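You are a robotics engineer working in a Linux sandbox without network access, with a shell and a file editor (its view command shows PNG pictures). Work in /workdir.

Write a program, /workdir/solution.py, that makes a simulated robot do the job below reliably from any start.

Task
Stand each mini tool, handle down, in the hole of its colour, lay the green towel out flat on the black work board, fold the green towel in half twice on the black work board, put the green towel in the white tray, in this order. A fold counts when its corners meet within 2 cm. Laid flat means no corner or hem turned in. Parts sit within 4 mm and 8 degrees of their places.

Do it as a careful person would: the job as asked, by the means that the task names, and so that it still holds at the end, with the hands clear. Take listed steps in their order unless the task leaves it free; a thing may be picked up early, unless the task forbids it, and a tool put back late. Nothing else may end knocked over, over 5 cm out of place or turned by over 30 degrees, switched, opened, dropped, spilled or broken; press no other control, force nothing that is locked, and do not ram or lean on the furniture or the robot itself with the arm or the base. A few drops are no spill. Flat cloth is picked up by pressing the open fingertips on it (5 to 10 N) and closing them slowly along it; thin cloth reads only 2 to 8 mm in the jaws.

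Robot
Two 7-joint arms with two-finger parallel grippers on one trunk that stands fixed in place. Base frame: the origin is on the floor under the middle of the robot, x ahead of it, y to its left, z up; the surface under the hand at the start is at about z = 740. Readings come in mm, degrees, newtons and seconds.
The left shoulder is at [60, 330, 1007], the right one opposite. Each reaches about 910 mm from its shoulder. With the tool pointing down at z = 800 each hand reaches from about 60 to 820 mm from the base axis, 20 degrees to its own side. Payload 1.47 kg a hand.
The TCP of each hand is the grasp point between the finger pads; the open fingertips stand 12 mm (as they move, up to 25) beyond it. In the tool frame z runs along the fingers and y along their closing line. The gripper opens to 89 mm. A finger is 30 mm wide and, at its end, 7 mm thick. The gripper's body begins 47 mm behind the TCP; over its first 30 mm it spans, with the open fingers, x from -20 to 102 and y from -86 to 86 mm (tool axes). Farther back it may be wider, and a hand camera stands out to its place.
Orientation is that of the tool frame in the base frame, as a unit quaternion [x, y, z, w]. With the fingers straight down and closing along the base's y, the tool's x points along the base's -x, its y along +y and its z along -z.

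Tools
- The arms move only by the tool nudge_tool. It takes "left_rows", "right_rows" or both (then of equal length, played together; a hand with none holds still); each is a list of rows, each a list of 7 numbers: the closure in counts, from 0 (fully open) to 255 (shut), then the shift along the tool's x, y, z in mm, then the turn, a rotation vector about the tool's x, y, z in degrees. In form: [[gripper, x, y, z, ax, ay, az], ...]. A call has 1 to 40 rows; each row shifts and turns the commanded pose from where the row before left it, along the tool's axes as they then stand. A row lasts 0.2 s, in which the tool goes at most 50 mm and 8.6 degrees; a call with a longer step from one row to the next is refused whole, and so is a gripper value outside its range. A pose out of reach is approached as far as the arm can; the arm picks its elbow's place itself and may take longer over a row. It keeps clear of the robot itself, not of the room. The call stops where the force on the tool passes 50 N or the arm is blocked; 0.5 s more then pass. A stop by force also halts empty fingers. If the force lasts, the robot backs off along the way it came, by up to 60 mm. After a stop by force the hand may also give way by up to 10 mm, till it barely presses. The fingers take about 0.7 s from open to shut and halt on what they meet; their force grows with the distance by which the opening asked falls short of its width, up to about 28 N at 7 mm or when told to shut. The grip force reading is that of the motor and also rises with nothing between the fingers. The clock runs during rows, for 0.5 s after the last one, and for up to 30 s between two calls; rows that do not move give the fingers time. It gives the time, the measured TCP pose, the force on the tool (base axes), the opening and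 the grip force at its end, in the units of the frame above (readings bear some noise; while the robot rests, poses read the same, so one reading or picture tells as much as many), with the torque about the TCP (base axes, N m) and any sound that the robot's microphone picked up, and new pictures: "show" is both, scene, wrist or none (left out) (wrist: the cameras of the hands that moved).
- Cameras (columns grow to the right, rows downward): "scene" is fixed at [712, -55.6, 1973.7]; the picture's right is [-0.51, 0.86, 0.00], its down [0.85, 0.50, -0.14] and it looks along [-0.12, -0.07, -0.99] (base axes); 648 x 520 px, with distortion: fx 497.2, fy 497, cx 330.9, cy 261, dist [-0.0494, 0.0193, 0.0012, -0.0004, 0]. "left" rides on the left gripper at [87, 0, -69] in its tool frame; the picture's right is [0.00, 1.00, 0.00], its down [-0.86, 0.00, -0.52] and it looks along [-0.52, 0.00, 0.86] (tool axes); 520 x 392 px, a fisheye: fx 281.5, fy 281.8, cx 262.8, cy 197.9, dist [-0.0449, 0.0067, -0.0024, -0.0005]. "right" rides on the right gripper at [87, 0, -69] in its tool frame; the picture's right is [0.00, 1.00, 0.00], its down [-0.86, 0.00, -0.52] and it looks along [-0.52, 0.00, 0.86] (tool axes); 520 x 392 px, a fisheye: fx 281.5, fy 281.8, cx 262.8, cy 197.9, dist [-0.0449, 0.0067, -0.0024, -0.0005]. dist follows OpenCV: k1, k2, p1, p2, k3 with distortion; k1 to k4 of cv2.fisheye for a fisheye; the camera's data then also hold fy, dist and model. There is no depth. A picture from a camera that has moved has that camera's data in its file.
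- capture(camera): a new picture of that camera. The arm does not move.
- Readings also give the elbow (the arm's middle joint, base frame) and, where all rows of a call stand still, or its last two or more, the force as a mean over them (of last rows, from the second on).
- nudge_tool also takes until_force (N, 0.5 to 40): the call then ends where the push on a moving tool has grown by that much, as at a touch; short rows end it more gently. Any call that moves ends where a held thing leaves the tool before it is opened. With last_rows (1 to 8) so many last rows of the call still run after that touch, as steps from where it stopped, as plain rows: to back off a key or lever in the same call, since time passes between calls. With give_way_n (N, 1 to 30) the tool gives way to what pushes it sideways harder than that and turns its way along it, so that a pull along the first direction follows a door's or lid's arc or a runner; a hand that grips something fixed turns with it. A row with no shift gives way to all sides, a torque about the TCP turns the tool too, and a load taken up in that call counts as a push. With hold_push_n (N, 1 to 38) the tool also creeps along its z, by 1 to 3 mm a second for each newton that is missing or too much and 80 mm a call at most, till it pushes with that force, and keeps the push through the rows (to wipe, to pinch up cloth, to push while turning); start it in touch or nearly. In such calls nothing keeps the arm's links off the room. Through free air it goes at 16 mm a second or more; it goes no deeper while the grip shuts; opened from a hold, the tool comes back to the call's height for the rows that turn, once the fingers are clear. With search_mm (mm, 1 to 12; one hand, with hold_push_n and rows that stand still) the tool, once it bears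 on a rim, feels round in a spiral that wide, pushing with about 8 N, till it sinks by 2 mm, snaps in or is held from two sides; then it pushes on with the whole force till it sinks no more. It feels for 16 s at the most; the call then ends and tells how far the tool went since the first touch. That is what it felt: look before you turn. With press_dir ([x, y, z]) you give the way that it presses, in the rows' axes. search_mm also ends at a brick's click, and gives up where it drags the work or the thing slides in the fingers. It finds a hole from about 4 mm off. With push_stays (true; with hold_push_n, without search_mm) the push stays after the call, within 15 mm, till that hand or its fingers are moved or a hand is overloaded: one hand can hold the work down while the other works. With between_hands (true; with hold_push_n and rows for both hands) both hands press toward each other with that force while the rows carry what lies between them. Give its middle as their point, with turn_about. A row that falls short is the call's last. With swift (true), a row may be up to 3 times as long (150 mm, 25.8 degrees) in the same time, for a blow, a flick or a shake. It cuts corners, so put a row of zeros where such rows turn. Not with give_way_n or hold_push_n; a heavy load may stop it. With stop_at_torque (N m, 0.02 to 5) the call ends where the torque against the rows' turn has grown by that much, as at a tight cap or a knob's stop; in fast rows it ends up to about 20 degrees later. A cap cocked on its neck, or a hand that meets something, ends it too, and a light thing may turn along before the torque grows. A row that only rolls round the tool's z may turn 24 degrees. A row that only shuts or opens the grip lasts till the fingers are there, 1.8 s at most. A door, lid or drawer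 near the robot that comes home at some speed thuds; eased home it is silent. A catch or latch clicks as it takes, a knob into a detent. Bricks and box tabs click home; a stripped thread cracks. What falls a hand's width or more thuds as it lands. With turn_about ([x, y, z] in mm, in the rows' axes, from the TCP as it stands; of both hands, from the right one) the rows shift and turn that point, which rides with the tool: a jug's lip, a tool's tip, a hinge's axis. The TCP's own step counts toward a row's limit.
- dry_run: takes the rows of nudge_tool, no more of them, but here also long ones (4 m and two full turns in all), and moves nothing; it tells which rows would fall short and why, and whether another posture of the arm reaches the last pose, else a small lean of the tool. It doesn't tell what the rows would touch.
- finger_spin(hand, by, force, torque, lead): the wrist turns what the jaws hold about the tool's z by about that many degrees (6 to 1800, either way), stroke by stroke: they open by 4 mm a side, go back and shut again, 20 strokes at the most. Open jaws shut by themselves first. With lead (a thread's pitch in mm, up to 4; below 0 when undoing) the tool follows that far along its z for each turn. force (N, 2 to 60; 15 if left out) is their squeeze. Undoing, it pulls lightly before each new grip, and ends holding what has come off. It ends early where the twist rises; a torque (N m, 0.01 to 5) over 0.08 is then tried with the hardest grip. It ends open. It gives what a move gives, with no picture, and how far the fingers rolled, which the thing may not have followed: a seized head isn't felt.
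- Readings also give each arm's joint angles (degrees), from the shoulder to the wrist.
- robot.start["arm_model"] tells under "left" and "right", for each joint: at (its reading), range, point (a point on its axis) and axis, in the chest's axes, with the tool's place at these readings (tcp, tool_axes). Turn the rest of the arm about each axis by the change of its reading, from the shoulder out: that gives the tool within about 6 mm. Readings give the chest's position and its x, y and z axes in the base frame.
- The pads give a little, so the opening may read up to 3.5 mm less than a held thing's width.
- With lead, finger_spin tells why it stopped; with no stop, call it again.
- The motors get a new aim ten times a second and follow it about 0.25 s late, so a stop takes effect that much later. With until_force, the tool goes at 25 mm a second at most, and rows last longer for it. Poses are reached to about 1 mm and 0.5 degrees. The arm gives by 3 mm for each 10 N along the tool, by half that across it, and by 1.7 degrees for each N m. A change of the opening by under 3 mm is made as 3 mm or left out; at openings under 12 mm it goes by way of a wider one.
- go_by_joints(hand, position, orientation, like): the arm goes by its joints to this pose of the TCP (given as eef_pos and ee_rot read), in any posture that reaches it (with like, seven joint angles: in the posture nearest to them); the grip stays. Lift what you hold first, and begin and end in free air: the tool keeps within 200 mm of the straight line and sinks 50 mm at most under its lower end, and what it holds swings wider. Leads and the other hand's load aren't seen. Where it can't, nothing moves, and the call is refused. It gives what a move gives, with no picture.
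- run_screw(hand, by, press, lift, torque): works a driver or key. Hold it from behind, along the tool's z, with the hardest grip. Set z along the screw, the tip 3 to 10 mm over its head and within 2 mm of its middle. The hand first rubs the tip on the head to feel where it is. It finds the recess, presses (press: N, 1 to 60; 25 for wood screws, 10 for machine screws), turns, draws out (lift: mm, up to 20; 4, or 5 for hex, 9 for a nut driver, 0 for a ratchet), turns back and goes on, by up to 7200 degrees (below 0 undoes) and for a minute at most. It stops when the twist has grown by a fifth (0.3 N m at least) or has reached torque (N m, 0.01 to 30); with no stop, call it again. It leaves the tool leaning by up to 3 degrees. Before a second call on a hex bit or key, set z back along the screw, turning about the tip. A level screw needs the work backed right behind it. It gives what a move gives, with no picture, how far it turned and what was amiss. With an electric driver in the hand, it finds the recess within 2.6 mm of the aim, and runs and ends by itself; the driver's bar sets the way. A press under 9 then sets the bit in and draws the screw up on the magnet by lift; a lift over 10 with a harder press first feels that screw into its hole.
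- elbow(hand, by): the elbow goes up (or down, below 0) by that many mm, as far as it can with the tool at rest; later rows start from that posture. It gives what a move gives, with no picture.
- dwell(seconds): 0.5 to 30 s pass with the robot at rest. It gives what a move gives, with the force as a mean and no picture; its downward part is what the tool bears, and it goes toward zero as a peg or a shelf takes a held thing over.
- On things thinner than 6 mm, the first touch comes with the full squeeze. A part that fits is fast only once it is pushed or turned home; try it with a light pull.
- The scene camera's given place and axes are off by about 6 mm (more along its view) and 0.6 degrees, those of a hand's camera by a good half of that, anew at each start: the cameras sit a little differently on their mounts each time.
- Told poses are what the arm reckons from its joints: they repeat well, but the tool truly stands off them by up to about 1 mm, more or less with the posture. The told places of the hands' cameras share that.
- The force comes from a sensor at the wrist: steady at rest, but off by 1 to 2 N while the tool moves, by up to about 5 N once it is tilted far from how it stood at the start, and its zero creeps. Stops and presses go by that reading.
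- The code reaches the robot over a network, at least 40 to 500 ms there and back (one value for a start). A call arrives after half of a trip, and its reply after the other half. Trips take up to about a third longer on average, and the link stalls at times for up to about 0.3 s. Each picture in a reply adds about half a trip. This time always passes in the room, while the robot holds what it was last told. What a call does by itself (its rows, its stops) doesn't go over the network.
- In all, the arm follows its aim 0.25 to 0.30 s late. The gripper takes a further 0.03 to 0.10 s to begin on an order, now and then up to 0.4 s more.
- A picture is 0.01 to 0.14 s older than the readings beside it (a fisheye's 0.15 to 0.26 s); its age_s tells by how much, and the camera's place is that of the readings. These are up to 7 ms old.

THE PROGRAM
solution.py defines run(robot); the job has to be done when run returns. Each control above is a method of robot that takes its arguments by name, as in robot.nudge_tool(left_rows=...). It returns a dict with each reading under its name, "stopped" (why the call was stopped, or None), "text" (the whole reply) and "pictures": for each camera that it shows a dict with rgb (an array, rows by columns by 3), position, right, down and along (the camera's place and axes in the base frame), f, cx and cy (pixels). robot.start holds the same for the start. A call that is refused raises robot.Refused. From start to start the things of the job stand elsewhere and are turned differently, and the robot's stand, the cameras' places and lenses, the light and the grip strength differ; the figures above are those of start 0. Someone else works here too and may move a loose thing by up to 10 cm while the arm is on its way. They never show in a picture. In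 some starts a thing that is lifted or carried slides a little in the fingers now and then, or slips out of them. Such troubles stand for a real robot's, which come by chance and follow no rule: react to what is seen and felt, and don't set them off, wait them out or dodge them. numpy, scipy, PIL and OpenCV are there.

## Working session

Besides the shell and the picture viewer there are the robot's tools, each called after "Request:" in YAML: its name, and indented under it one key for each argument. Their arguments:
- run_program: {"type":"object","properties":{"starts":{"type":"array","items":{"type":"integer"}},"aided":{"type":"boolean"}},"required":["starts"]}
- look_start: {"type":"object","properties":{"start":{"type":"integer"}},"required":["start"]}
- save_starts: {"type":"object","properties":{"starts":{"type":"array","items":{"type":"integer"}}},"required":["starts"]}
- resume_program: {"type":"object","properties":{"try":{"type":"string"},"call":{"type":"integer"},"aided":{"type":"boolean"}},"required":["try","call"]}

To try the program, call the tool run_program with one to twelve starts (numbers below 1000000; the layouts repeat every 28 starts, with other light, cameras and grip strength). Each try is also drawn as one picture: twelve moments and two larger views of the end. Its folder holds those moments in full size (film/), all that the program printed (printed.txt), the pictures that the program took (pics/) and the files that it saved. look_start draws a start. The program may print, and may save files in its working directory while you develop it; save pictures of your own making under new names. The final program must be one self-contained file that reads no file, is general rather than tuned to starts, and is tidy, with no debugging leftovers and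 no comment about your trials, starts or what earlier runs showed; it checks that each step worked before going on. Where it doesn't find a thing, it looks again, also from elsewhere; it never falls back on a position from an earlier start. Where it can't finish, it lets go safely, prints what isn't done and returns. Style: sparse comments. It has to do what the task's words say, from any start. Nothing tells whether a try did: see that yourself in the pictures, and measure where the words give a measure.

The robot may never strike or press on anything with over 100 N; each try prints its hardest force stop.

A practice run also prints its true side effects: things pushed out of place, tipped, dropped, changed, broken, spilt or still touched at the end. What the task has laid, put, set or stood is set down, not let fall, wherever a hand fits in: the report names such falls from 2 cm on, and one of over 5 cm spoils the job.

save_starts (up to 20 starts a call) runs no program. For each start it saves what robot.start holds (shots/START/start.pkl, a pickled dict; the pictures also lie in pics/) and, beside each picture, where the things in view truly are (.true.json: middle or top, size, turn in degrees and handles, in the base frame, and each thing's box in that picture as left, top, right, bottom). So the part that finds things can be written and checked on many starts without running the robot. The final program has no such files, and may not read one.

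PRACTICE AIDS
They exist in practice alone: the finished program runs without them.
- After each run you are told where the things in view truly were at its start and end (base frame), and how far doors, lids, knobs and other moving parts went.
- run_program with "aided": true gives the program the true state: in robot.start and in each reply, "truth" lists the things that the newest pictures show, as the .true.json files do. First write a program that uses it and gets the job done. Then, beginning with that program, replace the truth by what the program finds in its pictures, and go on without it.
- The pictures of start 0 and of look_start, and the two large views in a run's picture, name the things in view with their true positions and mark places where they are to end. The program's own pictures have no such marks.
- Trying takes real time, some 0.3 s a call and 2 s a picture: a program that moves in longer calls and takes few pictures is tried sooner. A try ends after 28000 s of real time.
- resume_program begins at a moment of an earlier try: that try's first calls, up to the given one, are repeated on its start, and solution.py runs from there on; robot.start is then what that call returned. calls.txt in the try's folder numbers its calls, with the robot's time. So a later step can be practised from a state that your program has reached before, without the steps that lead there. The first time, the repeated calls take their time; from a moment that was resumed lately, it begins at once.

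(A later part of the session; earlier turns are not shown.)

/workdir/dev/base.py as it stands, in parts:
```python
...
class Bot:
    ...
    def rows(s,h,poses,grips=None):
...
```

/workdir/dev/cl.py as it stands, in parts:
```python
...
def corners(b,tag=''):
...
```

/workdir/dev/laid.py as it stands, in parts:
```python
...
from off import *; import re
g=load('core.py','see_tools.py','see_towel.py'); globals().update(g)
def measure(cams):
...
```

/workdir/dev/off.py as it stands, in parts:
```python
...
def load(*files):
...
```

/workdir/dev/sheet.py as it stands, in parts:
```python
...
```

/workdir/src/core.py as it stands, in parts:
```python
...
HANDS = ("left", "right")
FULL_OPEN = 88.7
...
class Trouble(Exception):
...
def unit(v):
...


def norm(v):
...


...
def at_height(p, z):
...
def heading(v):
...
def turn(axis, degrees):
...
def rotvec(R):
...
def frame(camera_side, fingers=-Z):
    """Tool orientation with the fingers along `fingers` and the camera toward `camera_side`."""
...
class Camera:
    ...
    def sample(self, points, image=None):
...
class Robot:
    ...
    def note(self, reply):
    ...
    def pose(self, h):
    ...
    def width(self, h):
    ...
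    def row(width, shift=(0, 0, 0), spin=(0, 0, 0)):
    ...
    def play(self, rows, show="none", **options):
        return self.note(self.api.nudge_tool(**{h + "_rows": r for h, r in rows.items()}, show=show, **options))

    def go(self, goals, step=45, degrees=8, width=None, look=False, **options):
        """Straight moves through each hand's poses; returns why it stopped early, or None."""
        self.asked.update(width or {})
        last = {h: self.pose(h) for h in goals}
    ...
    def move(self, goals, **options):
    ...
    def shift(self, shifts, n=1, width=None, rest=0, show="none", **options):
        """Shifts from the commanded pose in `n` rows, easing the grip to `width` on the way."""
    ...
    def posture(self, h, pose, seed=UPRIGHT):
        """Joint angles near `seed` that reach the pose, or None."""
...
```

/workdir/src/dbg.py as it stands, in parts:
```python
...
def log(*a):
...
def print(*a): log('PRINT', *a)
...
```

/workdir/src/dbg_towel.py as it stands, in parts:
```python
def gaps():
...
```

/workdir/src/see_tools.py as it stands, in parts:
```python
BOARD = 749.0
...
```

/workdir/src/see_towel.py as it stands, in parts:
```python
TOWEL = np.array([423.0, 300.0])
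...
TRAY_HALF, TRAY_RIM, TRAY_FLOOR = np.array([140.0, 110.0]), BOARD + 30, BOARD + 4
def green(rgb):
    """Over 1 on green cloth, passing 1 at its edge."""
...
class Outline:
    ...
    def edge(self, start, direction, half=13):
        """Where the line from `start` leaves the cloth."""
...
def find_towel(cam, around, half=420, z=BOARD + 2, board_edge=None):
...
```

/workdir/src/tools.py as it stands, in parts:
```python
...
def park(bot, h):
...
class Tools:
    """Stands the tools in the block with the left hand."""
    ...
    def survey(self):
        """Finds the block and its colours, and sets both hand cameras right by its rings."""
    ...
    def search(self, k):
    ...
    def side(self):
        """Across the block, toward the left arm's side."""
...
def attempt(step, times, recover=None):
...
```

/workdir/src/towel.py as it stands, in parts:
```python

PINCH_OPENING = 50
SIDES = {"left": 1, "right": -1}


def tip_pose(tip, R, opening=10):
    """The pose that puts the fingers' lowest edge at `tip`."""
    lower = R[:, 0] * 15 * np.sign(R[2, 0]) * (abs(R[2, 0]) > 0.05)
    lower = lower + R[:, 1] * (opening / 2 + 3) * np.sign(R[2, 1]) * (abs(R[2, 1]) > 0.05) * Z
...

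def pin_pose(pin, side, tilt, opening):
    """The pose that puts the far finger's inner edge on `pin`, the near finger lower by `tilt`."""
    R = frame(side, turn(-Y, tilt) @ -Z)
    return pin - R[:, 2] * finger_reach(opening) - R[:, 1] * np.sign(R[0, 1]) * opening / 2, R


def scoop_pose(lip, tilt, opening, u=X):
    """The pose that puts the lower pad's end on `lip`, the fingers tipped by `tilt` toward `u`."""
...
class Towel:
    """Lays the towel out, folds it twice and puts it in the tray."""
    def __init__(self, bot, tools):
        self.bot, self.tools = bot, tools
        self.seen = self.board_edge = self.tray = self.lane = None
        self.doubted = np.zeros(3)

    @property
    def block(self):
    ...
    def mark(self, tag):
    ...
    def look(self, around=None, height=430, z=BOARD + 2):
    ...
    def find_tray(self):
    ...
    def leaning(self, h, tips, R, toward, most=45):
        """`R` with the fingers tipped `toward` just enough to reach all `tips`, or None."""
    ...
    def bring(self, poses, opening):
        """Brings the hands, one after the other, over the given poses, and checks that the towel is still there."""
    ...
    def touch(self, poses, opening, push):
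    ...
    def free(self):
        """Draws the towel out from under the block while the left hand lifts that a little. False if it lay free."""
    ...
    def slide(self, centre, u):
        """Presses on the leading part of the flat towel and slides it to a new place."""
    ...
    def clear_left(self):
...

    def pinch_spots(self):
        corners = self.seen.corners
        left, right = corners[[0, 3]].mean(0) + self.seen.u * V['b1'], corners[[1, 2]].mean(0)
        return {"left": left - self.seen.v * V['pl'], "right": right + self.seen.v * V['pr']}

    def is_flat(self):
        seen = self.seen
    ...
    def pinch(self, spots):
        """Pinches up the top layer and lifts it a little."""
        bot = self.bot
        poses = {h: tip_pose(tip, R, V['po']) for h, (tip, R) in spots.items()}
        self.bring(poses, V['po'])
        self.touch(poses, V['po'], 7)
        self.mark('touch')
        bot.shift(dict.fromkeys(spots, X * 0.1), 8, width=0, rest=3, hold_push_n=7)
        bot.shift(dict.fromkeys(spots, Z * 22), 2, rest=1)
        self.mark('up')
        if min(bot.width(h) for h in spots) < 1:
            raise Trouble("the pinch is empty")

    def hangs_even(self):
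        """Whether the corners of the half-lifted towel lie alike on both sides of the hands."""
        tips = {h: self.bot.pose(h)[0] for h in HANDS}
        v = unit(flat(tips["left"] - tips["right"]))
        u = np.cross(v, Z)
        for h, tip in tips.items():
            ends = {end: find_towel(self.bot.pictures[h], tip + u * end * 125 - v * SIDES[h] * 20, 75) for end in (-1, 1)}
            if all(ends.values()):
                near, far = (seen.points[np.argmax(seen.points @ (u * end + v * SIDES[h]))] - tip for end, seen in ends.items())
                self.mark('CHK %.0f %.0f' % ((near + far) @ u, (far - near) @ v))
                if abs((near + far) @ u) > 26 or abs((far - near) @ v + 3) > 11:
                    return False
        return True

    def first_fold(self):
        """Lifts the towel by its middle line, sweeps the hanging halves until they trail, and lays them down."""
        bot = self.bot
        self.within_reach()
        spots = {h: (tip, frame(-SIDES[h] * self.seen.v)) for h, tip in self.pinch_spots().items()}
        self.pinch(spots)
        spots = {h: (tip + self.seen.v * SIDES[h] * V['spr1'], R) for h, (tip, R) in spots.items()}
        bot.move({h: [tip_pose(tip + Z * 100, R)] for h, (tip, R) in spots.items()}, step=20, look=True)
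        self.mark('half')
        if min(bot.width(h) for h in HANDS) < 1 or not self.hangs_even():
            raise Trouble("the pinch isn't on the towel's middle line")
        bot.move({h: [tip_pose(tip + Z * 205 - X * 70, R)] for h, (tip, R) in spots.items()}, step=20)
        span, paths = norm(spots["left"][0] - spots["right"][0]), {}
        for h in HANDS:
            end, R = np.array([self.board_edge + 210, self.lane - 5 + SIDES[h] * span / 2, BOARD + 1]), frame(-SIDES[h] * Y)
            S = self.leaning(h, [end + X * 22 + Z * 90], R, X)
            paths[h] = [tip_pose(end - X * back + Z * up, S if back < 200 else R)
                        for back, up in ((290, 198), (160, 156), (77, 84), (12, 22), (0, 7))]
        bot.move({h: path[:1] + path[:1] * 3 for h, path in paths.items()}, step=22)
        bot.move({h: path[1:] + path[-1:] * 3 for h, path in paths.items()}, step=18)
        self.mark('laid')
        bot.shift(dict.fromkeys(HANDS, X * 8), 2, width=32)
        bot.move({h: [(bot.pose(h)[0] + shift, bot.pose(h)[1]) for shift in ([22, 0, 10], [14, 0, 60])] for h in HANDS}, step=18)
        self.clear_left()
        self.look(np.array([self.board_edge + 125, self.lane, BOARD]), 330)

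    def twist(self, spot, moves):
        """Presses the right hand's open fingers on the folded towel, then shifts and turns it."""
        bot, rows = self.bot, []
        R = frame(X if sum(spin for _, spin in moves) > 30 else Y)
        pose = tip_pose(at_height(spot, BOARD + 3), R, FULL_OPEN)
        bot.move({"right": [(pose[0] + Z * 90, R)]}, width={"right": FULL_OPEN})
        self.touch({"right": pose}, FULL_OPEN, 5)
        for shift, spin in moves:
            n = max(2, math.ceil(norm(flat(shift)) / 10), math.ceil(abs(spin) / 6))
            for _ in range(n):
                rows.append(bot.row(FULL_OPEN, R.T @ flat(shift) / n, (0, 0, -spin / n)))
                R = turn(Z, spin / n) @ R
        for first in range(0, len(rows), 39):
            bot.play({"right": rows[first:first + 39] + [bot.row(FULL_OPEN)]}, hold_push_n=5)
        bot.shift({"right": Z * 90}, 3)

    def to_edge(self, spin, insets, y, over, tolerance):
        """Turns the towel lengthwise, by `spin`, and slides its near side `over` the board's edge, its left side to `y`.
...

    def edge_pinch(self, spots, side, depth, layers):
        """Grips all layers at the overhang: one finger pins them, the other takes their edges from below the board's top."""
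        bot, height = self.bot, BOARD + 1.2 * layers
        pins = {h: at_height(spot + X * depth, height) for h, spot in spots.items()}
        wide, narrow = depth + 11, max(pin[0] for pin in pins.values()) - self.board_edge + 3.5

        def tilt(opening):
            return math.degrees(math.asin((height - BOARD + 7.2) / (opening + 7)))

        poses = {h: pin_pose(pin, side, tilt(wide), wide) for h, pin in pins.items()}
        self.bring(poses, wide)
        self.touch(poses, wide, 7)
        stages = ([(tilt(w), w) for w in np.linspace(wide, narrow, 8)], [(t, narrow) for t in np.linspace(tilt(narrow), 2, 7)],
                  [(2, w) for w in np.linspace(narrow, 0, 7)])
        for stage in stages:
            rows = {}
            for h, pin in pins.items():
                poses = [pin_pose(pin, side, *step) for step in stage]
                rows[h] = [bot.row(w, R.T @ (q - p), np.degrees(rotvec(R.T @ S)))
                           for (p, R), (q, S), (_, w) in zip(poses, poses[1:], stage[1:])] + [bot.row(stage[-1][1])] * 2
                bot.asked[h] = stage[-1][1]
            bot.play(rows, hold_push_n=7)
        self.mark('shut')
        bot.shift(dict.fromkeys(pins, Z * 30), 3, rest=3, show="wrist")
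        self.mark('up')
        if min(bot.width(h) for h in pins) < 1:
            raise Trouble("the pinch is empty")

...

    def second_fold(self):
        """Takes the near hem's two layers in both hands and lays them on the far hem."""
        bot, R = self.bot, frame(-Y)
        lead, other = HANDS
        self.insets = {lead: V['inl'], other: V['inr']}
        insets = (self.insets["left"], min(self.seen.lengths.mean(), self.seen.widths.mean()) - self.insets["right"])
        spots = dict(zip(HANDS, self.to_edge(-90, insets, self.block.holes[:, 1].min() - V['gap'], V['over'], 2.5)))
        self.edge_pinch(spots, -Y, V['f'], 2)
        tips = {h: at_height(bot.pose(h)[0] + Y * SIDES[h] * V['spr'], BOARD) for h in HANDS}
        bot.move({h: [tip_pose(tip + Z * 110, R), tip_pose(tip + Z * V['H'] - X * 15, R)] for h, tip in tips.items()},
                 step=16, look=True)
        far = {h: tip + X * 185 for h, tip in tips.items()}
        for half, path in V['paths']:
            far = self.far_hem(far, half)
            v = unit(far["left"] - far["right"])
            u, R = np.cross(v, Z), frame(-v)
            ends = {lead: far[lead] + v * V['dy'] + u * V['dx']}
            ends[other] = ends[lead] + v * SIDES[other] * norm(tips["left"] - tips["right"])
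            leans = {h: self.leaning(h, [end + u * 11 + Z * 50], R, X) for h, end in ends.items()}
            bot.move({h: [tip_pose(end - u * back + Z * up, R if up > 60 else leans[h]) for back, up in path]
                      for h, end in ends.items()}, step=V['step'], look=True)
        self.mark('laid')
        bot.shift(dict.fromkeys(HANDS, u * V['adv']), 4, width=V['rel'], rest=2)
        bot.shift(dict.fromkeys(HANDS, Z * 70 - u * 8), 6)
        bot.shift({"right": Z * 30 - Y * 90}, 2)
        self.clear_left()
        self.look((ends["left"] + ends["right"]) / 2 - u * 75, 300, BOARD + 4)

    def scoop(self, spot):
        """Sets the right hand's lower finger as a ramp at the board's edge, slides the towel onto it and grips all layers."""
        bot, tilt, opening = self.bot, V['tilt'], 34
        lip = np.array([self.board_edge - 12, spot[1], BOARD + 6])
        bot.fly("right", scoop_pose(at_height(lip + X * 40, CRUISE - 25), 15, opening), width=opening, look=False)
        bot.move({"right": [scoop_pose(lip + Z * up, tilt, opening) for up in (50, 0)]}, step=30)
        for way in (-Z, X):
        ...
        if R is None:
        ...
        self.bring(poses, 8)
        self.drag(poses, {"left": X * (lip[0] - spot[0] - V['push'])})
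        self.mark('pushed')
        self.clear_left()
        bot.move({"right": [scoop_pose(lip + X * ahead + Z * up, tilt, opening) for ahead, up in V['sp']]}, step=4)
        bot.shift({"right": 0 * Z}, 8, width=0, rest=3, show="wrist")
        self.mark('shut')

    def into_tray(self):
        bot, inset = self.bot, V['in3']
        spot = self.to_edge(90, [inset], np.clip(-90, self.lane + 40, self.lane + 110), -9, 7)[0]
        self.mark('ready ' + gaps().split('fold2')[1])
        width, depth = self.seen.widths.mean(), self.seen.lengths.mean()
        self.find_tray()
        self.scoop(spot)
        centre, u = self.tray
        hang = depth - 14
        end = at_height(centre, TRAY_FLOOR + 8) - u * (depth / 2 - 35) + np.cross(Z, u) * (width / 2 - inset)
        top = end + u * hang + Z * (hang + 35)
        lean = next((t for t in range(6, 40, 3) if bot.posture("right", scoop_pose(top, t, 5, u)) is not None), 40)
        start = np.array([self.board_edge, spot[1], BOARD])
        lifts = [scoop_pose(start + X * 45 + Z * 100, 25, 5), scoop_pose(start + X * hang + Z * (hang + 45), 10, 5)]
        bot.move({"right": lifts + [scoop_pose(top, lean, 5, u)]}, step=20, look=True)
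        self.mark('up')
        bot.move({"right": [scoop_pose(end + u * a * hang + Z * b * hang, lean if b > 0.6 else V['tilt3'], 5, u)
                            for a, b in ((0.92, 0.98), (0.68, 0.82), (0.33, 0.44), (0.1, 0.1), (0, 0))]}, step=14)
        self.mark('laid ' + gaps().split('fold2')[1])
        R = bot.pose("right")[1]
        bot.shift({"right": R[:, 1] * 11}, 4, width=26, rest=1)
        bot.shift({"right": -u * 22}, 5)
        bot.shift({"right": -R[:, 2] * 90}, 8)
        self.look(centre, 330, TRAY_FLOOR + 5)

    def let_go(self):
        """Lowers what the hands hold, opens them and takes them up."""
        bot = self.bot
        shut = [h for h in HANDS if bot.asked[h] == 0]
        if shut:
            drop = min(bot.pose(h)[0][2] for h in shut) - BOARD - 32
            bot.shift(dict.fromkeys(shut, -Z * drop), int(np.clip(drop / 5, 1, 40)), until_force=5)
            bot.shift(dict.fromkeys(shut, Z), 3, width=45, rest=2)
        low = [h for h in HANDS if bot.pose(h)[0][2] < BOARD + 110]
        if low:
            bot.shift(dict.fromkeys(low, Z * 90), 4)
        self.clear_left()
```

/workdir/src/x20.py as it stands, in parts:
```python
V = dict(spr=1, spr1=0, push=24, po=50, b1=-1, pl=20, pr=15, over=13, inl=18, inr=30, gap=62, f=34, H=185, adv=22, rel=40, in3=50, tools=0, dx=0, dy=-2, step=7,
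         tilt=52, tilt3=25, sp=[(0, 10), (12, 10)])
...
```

```bash
cd /workdir; grep -A30 GAP1 runs/048_start293/log.txt | cut -c1-250 | grep -v "^ *File\|\^\|~" | head -26; python3 dev/sheet.py 048_start293 50-78 5 0.62; ls runs/048_start293/pics/*.png | xargs -n1 basename | tr '\n' ' '
```

```text
GAP1 fold1 [6, -6] [6, -6]  [191. 212.] [300. 311.]
  look t 114.9 centre [589.5 -87.9] yaw 1.4 [301.  310.5] [208.8 190. ] area 0.494 true [[740, 16], [440, 12], [434, 6], [734, 10]] err [  2.5 -98.9]
  overhang [14.6 15.8] edge 447.7 t 114.9 true [[740, 16, 752], [440, 12, 754], [434, 6, 750], [734, 10, 750]]
  look t 124.1 centre [588.  -86.9] yaw 1.1 [299.  314.4] [209.7 191. ] area 0.496 true [[739, 16], [439, 12], [433, 5], [733, 10]] err [  2.  -97.6]
  overhang [13.7 13.7] edge 447.6 t 124.1 true [[739, 16, 752], [439, 12, 754], [433, 5, 750], [733, 10, 750]]
  shown [0.0, 0.0] t 132.9 true [[739, 16, 752], [439, 12, 754], [433, 5, 750], [733, 10, 750]]
  closed l p[470.1  -5.6 777.2] F[-1.8  8.7  8.5] w8.4 g12 | r p[ 469.5 -162.9  781.4] F[-2.6 -8.   7.4] w3.1 g3
  shut t 142.5 true [[739, 17, 752], [473, 6, 768], [471, 1, 765], [733, 11, 750]]
  raised l p[468.8  -5.2 801.8] F[ 0.8  3.4 -3.1] w2.3 g28 | r p[ 468.6 -159.4  809.9] F[-0.7 -3.8  3.2] w3.1 g3
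  up t 144.3 true [[740, 17, 752], [469, 7, 793], [468, 1, 790], [735, 11, 750]]
  TENS ['2.9', '-2.6']
  far [array([614.5,   8.8, 749. ]), array([ 615. , -135.4,  749. ])] t 154.3 true [[608, 28, 752], [496, 7, 860], [495, 1, 857], [603, 21, 750]]
TRIAL F mv-1,14, B158/0 z-16/21
  TENS ['7.3', '-6.7']
  far [array([600. ,  12.8, 749. ]), array([ 607. , -135.4,  749. ])] t 173.7 true [[593, 34, 752], [485, 11, 877], [485, 5, 872], [588, 28, 750]]
TRIAL E mv-5,11, B159/0 z-24/28
  TENS ['14.6', '-14.6']
  far [array([603.5,  17.8, 749. ]), array([ 607. , -135.4,  749. ])] t 192.9 true [[597, 37, 752], [483, 12, 871], [482, 6, 867], [591, 30, 750]]
SHORT {'left': (array([588.5,  15.5, 783.2]), array([589.2,   6.9, 781.1]), array([  2.4,  49.2,  38.5,  87.4, -34.8,  55.8, -38.5])), 'right': (array([ 592.1, -140.7,  783.2]), array([ 593.1, -153.1,  785.2]), array([ -8.4,  35.2,  29.8, 105.4, -23.
left_eef_pos: [589.2, 6.9, 781.1]
left_ee_rot: [0.71, -0.705, 0.0, 0.0]
left_contact_force: [-5.9, 16.7, -32.3]
left_mean force: [-5.9, 16.82, -32.38]
left_moment: [2.1, -0.33, -0.71]
left_gripper_width: 2.3
left_grasp_force: 27.9
000_left.png 000_right.png 000_scene.png 001_left.png 002_left.png 006_left.png 008_left.png 010_left.png 013_right.png 014_right.png 018_right.png 020_right.png 022_right.png 023_right.png 027_left.png 027_right.png 035_right.png 039_left.png 039_right.png 046_left.png 046_right.png 056_right.png 064_right.png 071_right.png 076_left.png 076_right.png 083_left.png 083_right.png 084_left.png 084_right.png 086_left.png 086_right.png 087_left.png 087_right.png 089_left.png 089_right.png 090_left.png 090_right.png 092_left.png 092_right.png 093_left.png 093_right.png 095_left.png 095_right.png 096_left.png 096_right.png 
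```

View /workdir/tmp/s.png

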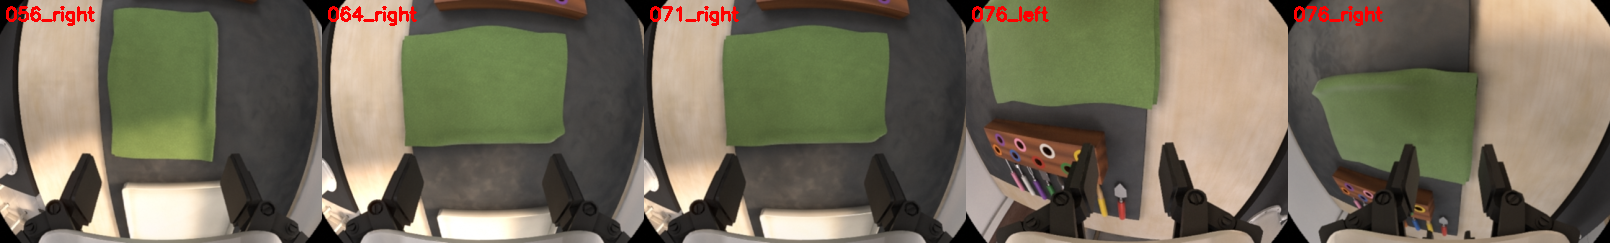

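```bash
cd /workdir; for d in runs/04[458]_start*; do grep -m1 -A2 "closed" $d/log.txt | grep -v shut | sed 's/p\[[^]]* \([0-9.]*\) *\]/z\1/g; s/F\[[^]]* \([-0-9.]*\) *\]/F\1/g' | tr '\n' ' ' | sed 's/  */ /g'; echo; done | cut -c1-170 | head -30
```

```text
 closed l z775.8 F w2.8 g28 | r z776.1 F8.8 w4.4 g8 raised l z801.6 F0.4 w2.4 g28 | r z802.1 F-1.4 w3.2 g5 
 closed l z775.6 F w3.3 g8 | r z776.6 F7.4 w5.3 g17 raised l z801.9 F1.3 w2.6 g8 | r z802.5 F-0.7 w2.6 g28 
 closed l z776.5 F6.8 w3.2 g21 | r z776.4 F7.4 w4.5 g4 raised l z801.5 F w3.2 g21 | r z803.2 F1.2 w2.9 g21 
 closed l z776.5 F7.4 w6.5 g8 | r z776.1 F w2.8 g28 raised l z802.6 F0.2 w2.5 g28 | r z802.6 F0.2 w2.8 g28 

 closed l z775.9 F7.7 w2.7 g14 | r z776.1 F7.3 w6.8 g4 raised l z801.7 F0.8 w2.7 g13 | r z802.4 F-0.6 w2.7 g28 
 closed l z776.2 F7.1 w2.8 g28 | r z775.6 F7.1 w6.8 g8 raised l z801.7 F0.6 w2.4 g28 | r z801.3 F-0.3 w2.8 g28 
 closed l z775.9 F7.1 w3.5 g12 | r z775.9 F7.2 w2.9 g28 raised l z802.4 F-0.5 w2.9 g10 | r z802.7 F-0.1 w2.9 g28 
 closed l z776.1 F6.6 w4.8 g8 | r z776.2 F6.5 w6.9 g10 raised l z800.5 F0.6 w3.2 g4 | r z802.2 F-0.7 w2.8 g28 
 closed l z776.2 F7.5 w4.4 g7 | r z775.6 F5.8 w2.8 g28 raised l z802.7 F0.3 w3.2 g4 | r z801.9 F-0.5 w2.8 g28 
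 closed l z776.1 F6.6 w7.2 g7 | r z775.7 F5.3 w6.3 g7 raised l z801.4 F-0.4 w2.4 g28 | r z F0.4 w2.7 g28 
 closed l z775.8 F6.8 w2.8 g28 | r z776.4 F5.2 w3.2 g11 raised l z F0.1 w2.4 g29 | r z F-0.1 w2.8 g10 
 closed l z775.8 F w2.6 g29 | r z775.9 F w7.6 g9 raised l z801.4 F-0.2 w2.3 g28 | r z803.3 F0.1 w2.6 g28 
 closed l z775.9 F5.6 w3.2 g8 | r z775.7 F6.4 w2.8 g17 raised l z802.3 F0.4 w2.8 g7 | r z802.4 F-0.5 w2.8 g18 
 closed l z776.3 F w7.3 g7 | r z775.7 F6.6 w7.3 g8 raised l z801.8 F-0.5 w2.5 g28 | r z803.7 F0.4 w2.8 g28 
 closed l z776.3 F6.6 w7.3 g8 | r z775.6 F5.6 w2.9 g22 raised l z F-0.4 w2.9 g22 | r z F-0.8 w2.9 g22 
 closed l z775.6 F6.6 w6.5 g8 | r z775.8 F6.4 w2.7 g22 raised l z802.2 F0.1 w2.7 g22 | r z802.8 F-0.1 w2.7 g22 

 closed l z776.3 F6.4 w5.9 g8 | r z775.5 F5.3 w2.8 g28 raised l z801.9 F-0.5 w2.5 g28 | r z802.2 F-0.6 w2.8 g27 
 closed l z775.3 F w2.6 g12 | r z776.2 F w8.2 g12 raised l z801.5 F0.9 w2.6 g13 | r z802.2 F-1.9 w3.3 g28 

 closed l z776.8 F6.2 w2.4 g28 | r z775.9 F7.4 w6.6 g9 raised l z801.4 F-0.2 w2.4 g28 | r z802.9 F0.5 w2.8 g28 
 closed l z775.9 F7.5 w6.4 g8 | r z F7.4 w6.4 g10 raised l z800.6 F-0.1 w2.3 g28 | r z802.4 F-0.5 w2.9 g27 
 closed l z775.7 F8.2 w1.6 g28 | r z777.2 F7.5 w6.0 g4 raised l z801.1 F1.6 w1.6 g27 | r z803.6 F-2.1 w6.0 g4 
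 closed l z774.9 F7.3 w6.8 g8 | r z776. F5.6 w4.9 g7 raised l z F-0.2 w2.7 g28 | r z803.2 F w2.7 g28 
 closed l z776.6 F5.4 w2.8 g26 | r z775.9 F5.7 w6.8 g8 raised l z802.4 F0.2 w2.8 g25 | r z F-0.1 w2.8 g26 
 closed l z F6.2 w2.7 g28 | r z775.8 F5.1 w7.3 g8 raised l z801.7 F-0.5 w2.4 g28 | r z803.4 F0.1 w2.7 g28 
 closed l z F6.7 w2.8 g27 | r z775.9 F6.3 w4.3 g5 raised l z801.2 F-0.5 w2.4 g27 | r z802.5 F w2.8 g27 
 closed l z775.3 F7.6 w2.9 g26 | r z775.6 F6.5 w2.9 g26 raised l z800.9 F w2.3 g26 | r z802.4 F-0.2 w2.9 g26 
 closed l z776.5 F8.4 w4.8 g7 | r z775.6 F5.7 w2.8 g28 raised l z800.8 F0.8 w3.2 g2 | r z802.6 F-0.5 w2.8 g28 
```

```bash
cd /workdir; cat > dev/f6.py <<'E'
import sys,glob,re,cv2,os,json
run=sys.argv[1]; rows=[]
for d in sorted(glob.glob('/workdir/runs/%s_start*'%run)):
    fs=sorted(glob.glob(d+'/pics/*_right.png')); J=[json.load(open(f[:-4]+'.json')) for f in fs]
    tr=re.search(r"'tr': '(\w+)'",open(d+'/log.txt').readline())[1]
    idx=[k for k in range(1,len(fs)-1) if 935<J[k]['position'][2]<965 and J[k+1]['position'][2]<860 and J[k]['along'][1]>0.3]
    col=[]
    for n in eval(sys.argv[2]):
        k=idx[min(n,len(idx)-1)]
        im=cv2.resize(cv2.imread(fs[k])[100:260,130:370],None,fx=.65,fy=.65,interpolation=cv2.INTER_AREA); im=(255*(im/255.)**.8).astype('uint8')
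        cv2.putText(im,d[-3:]+tr[n],(3,12),0,.45,(0,0,255),1); col.append(im)
    rows.append(cv2.vconcat(col))
cv2.imwrite('/workdir/tmp/s.png',cv2.hconcat(rows))
E
python3 dev/f6.py 048 "range(6)"
```

```text
(no output)
```

View /workdir/tmp/s.png

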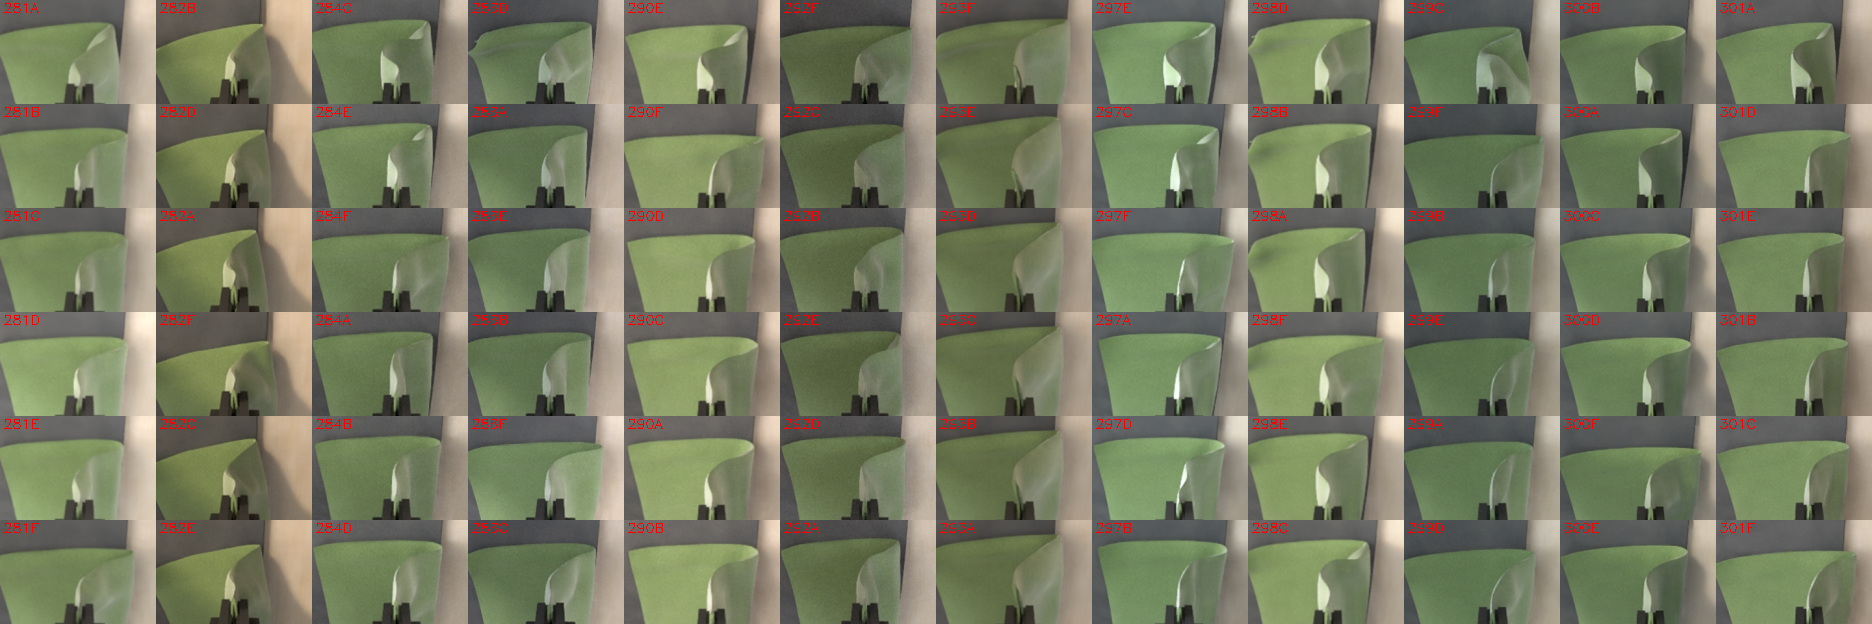

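```bash
cd /workdir; cat runs/0[2-4]*/log.txt | grep -h "stopped:\|TEXT\|PRINT" | sed 's/[-0-9.]\+/N/g' | cut -c1-130 | sort | uniq -c | sort -rn | head -30; grep -l "left the\|slip" runs/*/log.txt | tr '\n' ' '; grep -h "MOVED" runs/0[2-4]*/log.txt | grep -v "tool block \[ *[-0.]* *[-0.]* *-\?[0-9.]*\] t" | wc -l
```

```text
     15 PRINT CRASH
      7    TEXT t N right hand out of reach, approached as far as the arm can: row N (row N: joint N at its end (N is at the shoulder); sh
      6 PRINT Trying again: the pinch is empty
      6 PRINT Trying again: a tool can't be made out
      6 PRINT Left for later: a tool can't be made out
      5    TEXT t N left hand out of reach, approached as far as the arm can: row N (row N: the arm is stretched; short by N mm and N degr
      4    stopped: stopped in row N (left hand): the held thing left the tool; the commanded pose is now the 
      3 PRINT Trying again: the pinch isn't on the towel's middle line
      3    TEXT t N right hand out of reach, approached as far as the arm can: row N (row N: the arm is stretched; short by N mm and N deg
      2    stopped: stopped in row N (right hand): the force on the tool passed its limit at N N (the reading
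      2    TEXT t N left hand out of reach, approached as far as the arm can: row N (row N: the arm would meet the other arm; short by N m
      1 PRINT Trying again: the towel is out of reach
      1 PRINT Trying again: the towel didn't slide along
      1 PRINT Trying again: the grasp missed
      1    stopped: stopped in row N (left hand): the held thing left the tool; the commanded pose is now the
      1    TEXT t N right hand out of reach, approached as far as the arm can: row N (row N: the arm can't take that pose from this postur
runs/011_start123/log.txt runs/011_start207/log.txt runs/011_start39/log.txt runs/028_start57/log.txt runs/038_start194/log.txt runs/044_start244/log.txt runs/044_start246/log.txt runs/044_start248/log.txt 1013
```

```bash
cd /workdir; for f in runs/038_start194 runs/044_start244 runs/044_start246 runs/044_start248; do grep -B2 -m1 "left the" $f/log.txt | cut -c1-170; done; grep -h "MOVED" runs/03[3-9]*/log.txt runs/04*/log.txt | awk '{ if (match($0,/\[[^]]*\]/)) { s=substr($0,RSTART+1,RLENGTH-2); split(s,a," "); if (a[1]*a[1]+a[2]*a[2]>900) print } }' | cut -c1-140 | head -12; grep -H "shown" runs/03[3-9]*/log.txt runs/04*/log.txt | grep -v "shown \[0.0[0-9]*\(, 0.0[0-9]*\)\?\]" | cut -c1-90 | head
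```

```text
  overhang [13.4 13.4] edge 445.8 t 174.3 true [[742, -77, 750], [442, -88, 753], [433, -96, 750], [733, -92, 750]]
  shown [0.0, 0.0] t 184.8 true [[742, -77, 750], [442, -88, 753], [433, -96, 750], [733, -92, 750]]
   stopped: stopped in row 9 (left hand): the held thing left the tool; the commanded pose is now the 
  OFF ['-0.0', '0.5'] My ['0.06', '0.17']
  touch t 86.8 true [[459, 9, 750], [462, -291, 752], [882, -290, 750], [879, 8, 750]]
   stopped: stopped in row 3 (left hand): the held thing left the tool; the commanded pose is now the 
  OFF ['-0.6', '2.8'] My ['0.02', '0.10']
  touch t 199.5 true [[463, 13, 750], [468, -288, 752], [885, -286, 750], [880, 13, 750]]
   stopped: stopped in row 3 (left hand): the held thing left the tool; the commanded pose is now the 
  OFF ['-1.7', '0.9'] My ['0.01', '0.05']
  touch t 184.8 true [[463, 57, 750], [465, -242, 753], [885, -242, 750], [880, 57, 750]]
   stopped: stopped in row 3 (left hand): the held thing left the tool; the commanded pose is now the 
   MOVED tube end [-44.   0.   0.] t 31.9 hand [  67.3 1099.2  265.3]
   MOVED tube end [-44.   0.   0.] t 31.9 hand [ 111.3 1099.2  265.3]
   MOVED tube end [88.  0.  0.] t 33.3 hand [  23.3 1099.3  265.3]
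   MOVED tube end [-44.   0.   0.] t 33.3 hand [  67.3 1099.3  265.3]
   MOVED tube end [-44.   0.   0.] t 33.3 hand [ 111.3 1099.3  265.3]
   MOVED tube end [88.  0.  0.] t 43.3 hand [  23.1 1099.1  265.3]
   MOVED tube end [-44.   0.   0.] t 43.3 hand [  67.1 1099.1  265.3]
   MOVED tube end [-44.   0.   0.] t 43.3 hand [ 111.1 1099.1  265.3]
   MOVED tube end [88.  0.  0.] t 46.4 hand [328.8 982.   98.3]
   MOVED tube end [-44.   0.   0.] t 46.4 hand [372.8 982.   98.3]
   MOVED tube end [44.  0.  0.] t 47.8 hand [328.5 959.5  49.1]
   MOVED tube end [-44.   0.   0.] t 47.8 hand [372.5 959.5  49.1]
runs/037_start143/log.txt:  shown [0.0, 0.11] t 429.7 true [[734, -34, 751], [436, -41, 75
runs/037_start143/log.txt:  shown [0.14] t 494.1 true [[425, -107, 748], [432, -98, 752], 
runs/038_start177/log.txt:  shown [0.0, 0.13] t 217.4 true [[737, 19, 751], [437, 11, 753]
runs/038_start178/log.txt:  shown [0.1] t 248.6 true [[420, -102, 741], [419, -92, 747], [
runs/038_start180/log.txt:  shown [0.0, 0.17] t 154.7 true [[736, -84, 751], [438, -91, 75
runs/038_start188/log.txt:  shown [0.0, 0.12] t 369.2 true [[736, 16, 751], [437, 7, 754],
runs/039_start202/log.txt:  shown [0.0, 0.12] t 172.1 true [[734, 20, 751], [436, 9, 754],
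runs/039_start211/log.txt:  shown [0.0, 0.12] t 142.4 true [[735, -32, 751], [435, -42, 75
runs/041_start217/log.txt:  shown [0.17] t 236.0 true [[427, -109, 750], [435, -88, 750], 
runs/041_start228/log.txt:  shown [0.1] t 244.8 true [[437, -257, 750], [420, -216, 749], 
```

```bash
cd /workdir/src; python3 - <<'E'
s=open('towel.py').read()
def rep(a,b,n=1):
    global s
    assert s.count(a)==n,(a,s.count(a)); s=s.replace(a,b)
def func(name,new):
    global s
    i=s.index('    def %s('%name); j=s.find('\n    def ',i+5)
    s=s[:i]+new.strip('\n')+'\n'+(s[j:] if j>0 else '')
rep('''PINCH_OPENING = 50
''','''PINCH_OPENING = 50
HEM_INSETS = {"left": 18, "right": 30}
# Fingertip paths, as (distance back from the goal, height).
SWEEP = ((290, 198), (160, 156), (77, 84), (12, 22), (0, 7))
ARC_UP = ((225, 85), (185, 112), (150, 118), (110, 108))
ARC_DOWN = ((90, 95), (76, 50), (47, 22), (20, 9), (15, 9))
''')
rep('''        self.doubted = np.zeros(3)
''','''        self.doubted = np.zeros(3)
        self.pinch_bias = {"left": -1.0, "right": 0.0}
''')
func('pinch_spots','''
    def pinch_spots(self):
        seen = self.seen
        middles = {"left": seen.corners[[0, 3]].mean(0) - seen.v * 20, "right": seen.corners[[1, 2]].mean(0) + seen.v * 15}
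        return {h: middle + seen.u * self.pinch_bias[h] for h, middle in middles.items()}
''')
func('spread','''
    def spread(self, wholly_on_board=True):
        """Draws the towel along until it has no ridge and lies clear of the block."""
        home = np.array([self.board_edge + TOWEL[0] / 2 + 16, self.lane, BOARD + 2])
        for _ in range(8):
            points = self.seen.points[::5]
            overhang = self.board_edge - points[:, 0].min()
            pull = TOWEL[0] - self.seen.lengths.min() + 30
            if not self.is_flat():
                self.slide(home + X * (self.seen.centre[0] - pull - home[0]) * (overhang + pull < 130), X)
            elif (wholly_on_board and overhang > -3) or min(map(self.block.clearance, points)) < 14:
                self.slide(home, X)
            else:
                return
        raise Trouble("the towel doesn't lie flat on the board")
''')
rep("V['po']","PINCH_OPENING",3)
rep('''        if min(bot.width(h) for h in spots) < 1:
            raise Trouble("the pinch is empty")
''','''        if not all(1 < bot.width(h) < 3.25 for h in spots):
            raise Trouble("the pinch is empty or bunched")
''')
rep('''                if abs((near + far) @ u) > 26 or abs((far - near) @ v + 3) > 11:
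                    return False
''','''                if abs((near + far) @ u) > 16 or abs((far - near) @ v + 3) > 11:
                    self.pinch_bias[h] += np.clip((near + far) @ u / 8, -4, 4)
                    return False
''')
rep('''        spots = {h: (tip + self.seen.v * SIDES[h] * V['spr1'], R) for h, (tip, R) in spots.items()}
''','')
rep('''S if back < 200 else R)
                        for back, up in ((290, 198), (160, 156), (77, 84), (12, 22), (0, 7))]''','''S if back < 200 else R) for back, up in SWEEP]''')
rep('''        self.look(np.array([self.board_edge + 125, self.lane, BOARD]), 330)
''','''        self.look(np.array([self.board_edge + 125, self.lane, BOARD]), 330)

    def is_folded(self, size):
        """Whether the outline is that of the towel folded to `size`, with no layer standing out."""
        seen = self.seen
        sides = sorted((seen.lengths, seen.widths), key=np.mean)
        return (all(-30 < side.min() - wanted and side.max() - wanted < 24 for side, wanted in zip(sides, sorted(size)))
                and 0.85 < seen.area / size.prod() < 1.17)
''')
func('edge_pinch','''
    def edge_pinch(self, spots):
        """Grips both layers at the overhang: one finger pins them, the other takes their edges from below the board's top."""
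        bot, height, wide = self.bot, BOARD + 2.4, 45
        pins = {h: at_height(spot + X * 34, height) for h, spot in spots.items()}
        narrow = max(pin[0] for pin in pins.values()) - self.board_edge + 3.5

        def tilt(opening):
            return math.degrees(math.asin((height - BOARD + 7.2) / (opening + 7)))

        poses = {h: pin_pose(pin, tilt(wide), wide) for h, pin in pins.items()}
        self.bring(poses, wide)
        self.touch(poses, wide, 7)
        stages = ([(tilt(w), w) for w in np.linspace(wide, narrow, 8)], [(t, narrow) for t in np.linspace(tilt(narrow), 2, 7)],
                  [(2, w) for w in (*np.linspace(narrow, 10, 4), 0)])
        for stage in stages:
            rows = {}
            for h, pin in pins.items():
                poses = [pin_pose(pin, *step) for step in stage]
                rows[h] = [bot.row(w, R.T @ (q - p), np.degrees(rotvec(R.T @ S)))
                           for (p, R), (q, S), (_, w) in zip(poses, poses[1:], stage[1:])] + [bot.row(stage[-1][1])] * 3
                bot.asked[h] = stage[-1][1]
            bot.play(rows, hold_push_n=7)
        self.mark('shut')
        bot.shift(dict.fromkeys(pins, Z * 30), 3, rest=3)
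        self.mark('up')
        if not all(2 < bot.width(h) < 4.5 for h in pins) or np.ptp([bot.pose(h)[0][2] for h in pins]) > 4.5:
            raise Trouble("the pinch doesn't hold both layers of the hem")
''')
rep('''def pin_pose(pin, side, tilt, opening):''','''def pin_pose(pin, tilt, opening):''')
rep('''    R = frame(side, turn(-Y, tilt) @ -Z)''','''    R = frame(-Y, turn(-Y, tilt) @ -Z)''')
func('far_hem','''
    def far_hem(self, expected):
        """The points of the lying far hem that the hands belong on, from their pictures."""
        far = {}
        for h, point in expected.items():
            seen = find_towel(self.bot.pictures[h], point - X * 15, 60)
            if not seen:
                return expected
            corner = seen.points[np.argmax(seen.points @ (X + Y * SIDES[h]))]
            far[h] = at_height(seen.edge(corner - Y * SIDES[h] * HEM_INSETS[h] - X * 30, X), BOARD)
        self.mark('far %s' % list(far.values()))
        return far if max(norm(far[h] - expected[h]) for h in HANDS) < 40 else expected

    def carry_hem(self, far, span, path):
        """Carries the held hem along `path` toward the far hem; returns the direction."""
        v = unit(far["left"] - far["right"])
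        u, R, goals = np.cross(v, Z), frame(-v), {}
        for h, across in zip(HANDS, (0, span)):
            end = far["left"] - v * (across - V['dy'])
            S = self.leaning(h, [end + u * 11 + Z * 50], R, X)
            goals[h] = [tip_pose(end - u * back + Z * up, R if up > 60 else S) for back, up in path]
        self.bot.move(goals, step=7, look=True)
        return u

    def lying_length(self, u):
        """From the fold to the far hem, between the hands."""
        cam = self.bot.pictures["left"]
        line = at_height(self.bot.pose("left")[0], BOARD + 3) + u * np.arange(-170, 70)[:, None, None]
        cloth = cam.sample(line + np.cross(u, Z) * np.arange(72, 79)[:, None], green(cam.rgb))
        return int((np.median(cloth, axis=1) > 1).sum())
''')
func('second_fold','''
    def second_fold(self):
        """Takes the near hem's two layers in both hands and lays them on the far hem."""
        bot, R = self.bot, frame(-Y)
        insets = (HEM_INSETS["left"], TOWEL[0] / 2 - HEM_INSETS["right"])
        self.edge_pinch(dict(zip(HANDS, self.to_edge(-90, insets, self.block.holes[:, 1].min() - 62, 13, 2.5))))
        tips = {h: np.array([self.board_edge - 110, bot.pose(h)[0][1] + SIDES[h] * V['spr'], BOARD]) for h in HANDS}
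        span, way_back = norm(tips["left"] - tips["right"]), [(105, 35), (0, 25)]
        for _ in range(3):
            bot.move({h: [tip_pose(tip + [x, 0, z], R) for x, z in way_back] for h, tip in tips.items()}, step=16)
            far = {h: tip + X * 272 for h, tip in tips.items()}
            self.carry_hem(far, span, ARC_UP)
            far = self.far_hem(far)
            u = self.carry_hem(far, span, ARC_DOWN)
            self.mark('laid B%d' % self.lying_length(u))
            if self.lying_length(u) > TOWEL[1] / 2 + 3:
                break
            way_back = [(205, 75), (105, 90), (0, 25)]
        bot.shift(dict.fromkeys(HANDS, u * 22), 4, width=40, rest=2)
        bot.shift(dict.fromkeys(HANDS, Z * 70 - u * 8), 6)
        bot.shift({"right": Z * 30 - Y * 90}, 2)
        self.clear_left()
        self.look((far["left"] + far["right"]) / 2 - u * 75, 300, BOARD + 4)
''')
rep("V['tilt'], 34","52, 34")
rep("V['push']","24")
rep('''        bot.move({"right": [scoop_pose(lip + X * ahead + Z * up, tilt, opening) for ahead, up in V['sp']]}, step=4)
        bot.shift({"right": 0 * Z}, 8, width=0, rest=3, show="wrist")
        self.mark('shut')
''','''        bot.move({"right": [scoop_pose(lip + X * ahead + Z * 10, tilt, opening) for ahead in (0, 12)]}, step=4)
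        bot.shift({"right": 0 * Z}, 4, width=0, rest=3)
        self.mark('shut')
        if not 3.8 < bot.width("right") < 6.5:
            self.slip_out(X)
            raise Trouble("the grip doesn't hold all four layers")

    def slip_out(self, u):
        """Lifts the upper finger and draws the lower one out from under the towel."""
        bot, R = self.bot, self.bot.pose("right")[1]
        bot.shift({"right": R[:, 1] * 11}, 4, width=26, rest=1)
        bot.shift({"right": -u * 22}, 5)
        bot.shift({"right": -R[:, 2] * 90}, 8)
''')
func('into_tray','''
    def into_tray(self):
        """Lifts the folded towel by its open side and trails it into the tray, far end first."""
        bot, inset = self.bot, V['in3']
        spot = self.to_edge(90, [inset], np.clip(-90, self.lane + 40, self.lane + 110), -9, 7)[0]
        self.mark('ready')
        hang = self.seen.lengths.mean() - 14
        self.find_tray()
        self.scoop(spot)
        start = np.array([self.board_edge, spot[1], BOARD])
        way = [scoop_pose(start + X * 45 + Z * 100, 25, 5), scoop_pose(start + X * hang + Z * (hang + 45), 10, 5)]
        for _ in range(3):
            centre, u = self.tray
            end = at_height(centre, TRAY_FLOOR + 8) - u * (hang / 2 - 33) + np.cross(Z, u) * (TOWEL[1] / 4 - inset)
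            top = end + u * hang + Z * (hang + 35)
            lean = next((t for t in range(6, 40, 3) if bot.posture("right", scoop_pose(top, t, 5, u)) is not None), 40)
            bot.move({"right": way + [scoop_pose(top, lean, 5, u)]}, step=20, look=True)
            tray, way = find_tray(bot.pictures["right"], centre, 260), []
            self.mark('up %s' % (tray and (tray[0] - centre)[:2],))
            if not tray or norm(tray[0] - centre) < 15:
                break
            self.tray = tray
        bot.move({"right": [scoop_pose(end + u * a * hang + Z * b * hang, lean if b > 0.6 else 25, 5, u)
                            for a, b in ((0.92, 0.98), (0.68, 0.82), (0.33, 0.44), (0.1, 0.1), (0, 0))]}, step=14)
        self.slip_out(u)
        self.look(centre, 330, TRAY_FLOOR + 5)
        self.settle()

    def settle(self):
        """Draws the towel off the tray's wall if it leans there."""
        for _ in range(3):
            self.tray = find_tray(self.bot.pictures["right"], self.tray[0], 260) or self.tray
            centre, u = self.tray
            offsets = (self.seen.points - centre) @ np.column_stack([u, np.cross(Z, u)])
            self.mark('room %s' % (TRAY_HALF - abs(offsets).max(0)))
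            if (abs(offsets) < TRAY_HALF - 4).all():
                return
            if (abs(offsets.mean(0)) > TRAY_HALF - 60).any():
                break
            self.twist(self.seen.centre, [(centre - self.seen.centre, heading(u) - heading(self.seen.u))], TRAY_FLOOR + 6)
            self.look(centre, 330, TRAY_FLOOR + 5)
        raise Trouble("the towel doesn't lie inside the tray")
''')
rep('def twist(self, spot, moves):','def twist(self, spot, moves, z=BOARD + 3):')
rep('at_height(spot, BOARD + 3), R, FULL_OPEN)','at_height(spot, z), R, FULL_OPEN)')
s+='''
    def fold(self):
        def flatten():
            self.let_go()
            self.look()
            self.spread(wholly_on_board=False)

        attempt(self.first_fold, 4, flatten)
        if not self.is_folded(TOWEL / [2, 1]):
            raise Trouble("the first fold is uneven")
        attempt(self.second_fold, 4, lambda: self.back_off(TOWEL / [2, 1]))
        if not self.is_folded(TOWEL / 2):
            raise Trouble("the second fold is uneven")

    def put_away(self):
        attempt(self.into_tray, 4, lambda: self.back_off(TOWEL / 2))
        if not self.is_folded(TOWEL / 2):
            raise Trouble("the towel has come unfolded in the tray")

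    def back_off(self, size):
        """Lets go after a failed try and checks that the towel is fit for another."""
        self.let_go()
        self.look()
        if not self.is_folded(size) or self.seen.centre[1] < self.tray[0][1] + TRAY_HALF[1]:
            raise Trouble("the towel no longer lies folded on the board")
'''
rep("        self.mark('laid ' + gaps().split('fold2')[1])\n","") if "self.mark('laid ' + gaps()" in s else None
open('towel.py','w').write(s)
c=open('core.py').read()
a='''        return self.note(self.api.nudge_tool(**{h + "_rows": r for h, r in rows.items()}, show=show, **options))
'''
assert a in c
c=c.replace(a,'''        try:
            return self.note(self.api.nudge_tool(**{h + "_rows": r for h, r in rows.items()}, show=show, **options))
        except self.api.Refused as refusal:
            raise Trouble(f"a move was refused: {refusal}")
''')
open('core.py','w').write(c)
open('main.py','w').write('''

def prepare(tools, towel):
    """Surveys the block, and frees the towel first if the block stands on it."""
    for _ in range(3):
        tools.survey()
        if not towel.free():
            break
    else:
        tools.survey()
    park(tools.bot, "right")


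def run(robot):
    bot = Robot(robot)
    tools = Tools(bot)
    towel = Towel(bot, tools)
    steps = [("find the tool block", lambda: attempt(lambda: prepare(tools, towel), 4, towel.let_go)),
             ("stand the tools in their holes", tools.run),
             ("lay the towel out on the board", lambda: attempt(towel.lay_out, 3, towel.let_go)),
             ("fold the towel twice", towel.fold),
             ("put the towel in the tray", towel.put_away)]
    try:
        while steps:
            steps[0][1]()
            print("Done:", steps.pop(0)[0])
    except Trouble as trouble:
        print(f"Stopped because {trouble}. Not done: " + "; ".join(name for name, _ in steps))
    for finish in (towel.let_go, lambda: park(bot, "right"), lambda: park(bot, "left")):
        try:
            finish()
        except Trouble as trouble:
            print("Could not clear the hands:", trouble)
''')
E
grep -n "V\[" towel.py tools.py; cat see_tools.py | sed -n 1,45p
```

```text
towel.py:357:            end = far["left"] - v * (across - V['dy'])
towel.py:375:        tips = {h: np.array([self.board_edge - 110, bot.pose(h)[0][1] + SIDES[h] * V['spr'], BOARD]) for h in HANDS}
towel.py:431:        bot, inset = self.bot, V['in3']


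BOARD = 749.0
BLOCK_TOP, BLOCK_HALF = BOARD + 40, np.array([134.0, 38.0])
HOLES = np.array([[-112 + 32 * k, 16 if k % 2 else -16, 0] for k in range(8)], float)
HOLE_DEPTH, RING_RADIUS = 32, 14.5
HANDLE_LENGTH, HANDLE_RADIUS = 80, 7


def tint(rgb):
    rgb = np.asarray(rgb, np.float32) + 2
    return rgb / rgb.sum(-1, keepdims=True)


def tint_gap(rgb, colour, pale):
    """Distance in tint to `colour`, which sheen may bleach and shade may deepen."""
    seen, wanted = tint(rgb) - 1 / 3, tint(colour) - 1 / 3
    strength = np.clip(seen @ wanted / (wanted @ wanted + 1e-9), pale, 1.6)
    return np.linalg.norm(seen - strength[..., None] * wanted, axis=-1)


def peaks(score, size, count):
    rows, cols = np.nonzero(score == cv2.dilate(score, np.ones((size, size), np.uint8)))
    order = np.argsort(-score[rows, cols])[:count]
    return np.column_stack([cols, rows])[order]


def trace_ring(cam, centre):
    """The ring's exact centre, the share of its rim that is seen, and its colour."""
    angles, radii = np.arange(36) * math.pi / 18, np.arange(11, 18.1, 0.25)
    out = np.column_stack([np.cos(angles), np.sin(angles), 0 * angles])
    for _ in range(3):
        rays = cam.sample(centre + out[:, None] * radii[:, None]).astype(np.float32)
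        edge = np.linalg.norm(np.gradient(cv2.GaussianBlur(rays, (7, 1), 0), axis=1), axis=-1)
        miss = radii[edge.argmax(1)] - RING_RADIUS
        shift = np.zeros(3)
        for tolerance in (3, 1.5, 1):
            good = (abs(miss - out @ shift) < tolerance) & (edge.max(1) > 1)
            shift = np.linalg.solve(out[good].T @ out[good] + 0.2 * np.eye(3), out[good].T @ miss[good])
        centre = centre + shift
    return centre, good.mean(), np.median(rays[good, 3], axis=0) if good.any() else np.zeros(3)


def ring_colour(cam, centre):
    out = np.array([turn(Z, angle) @ X for angle in range(0, 360, 10)])
```

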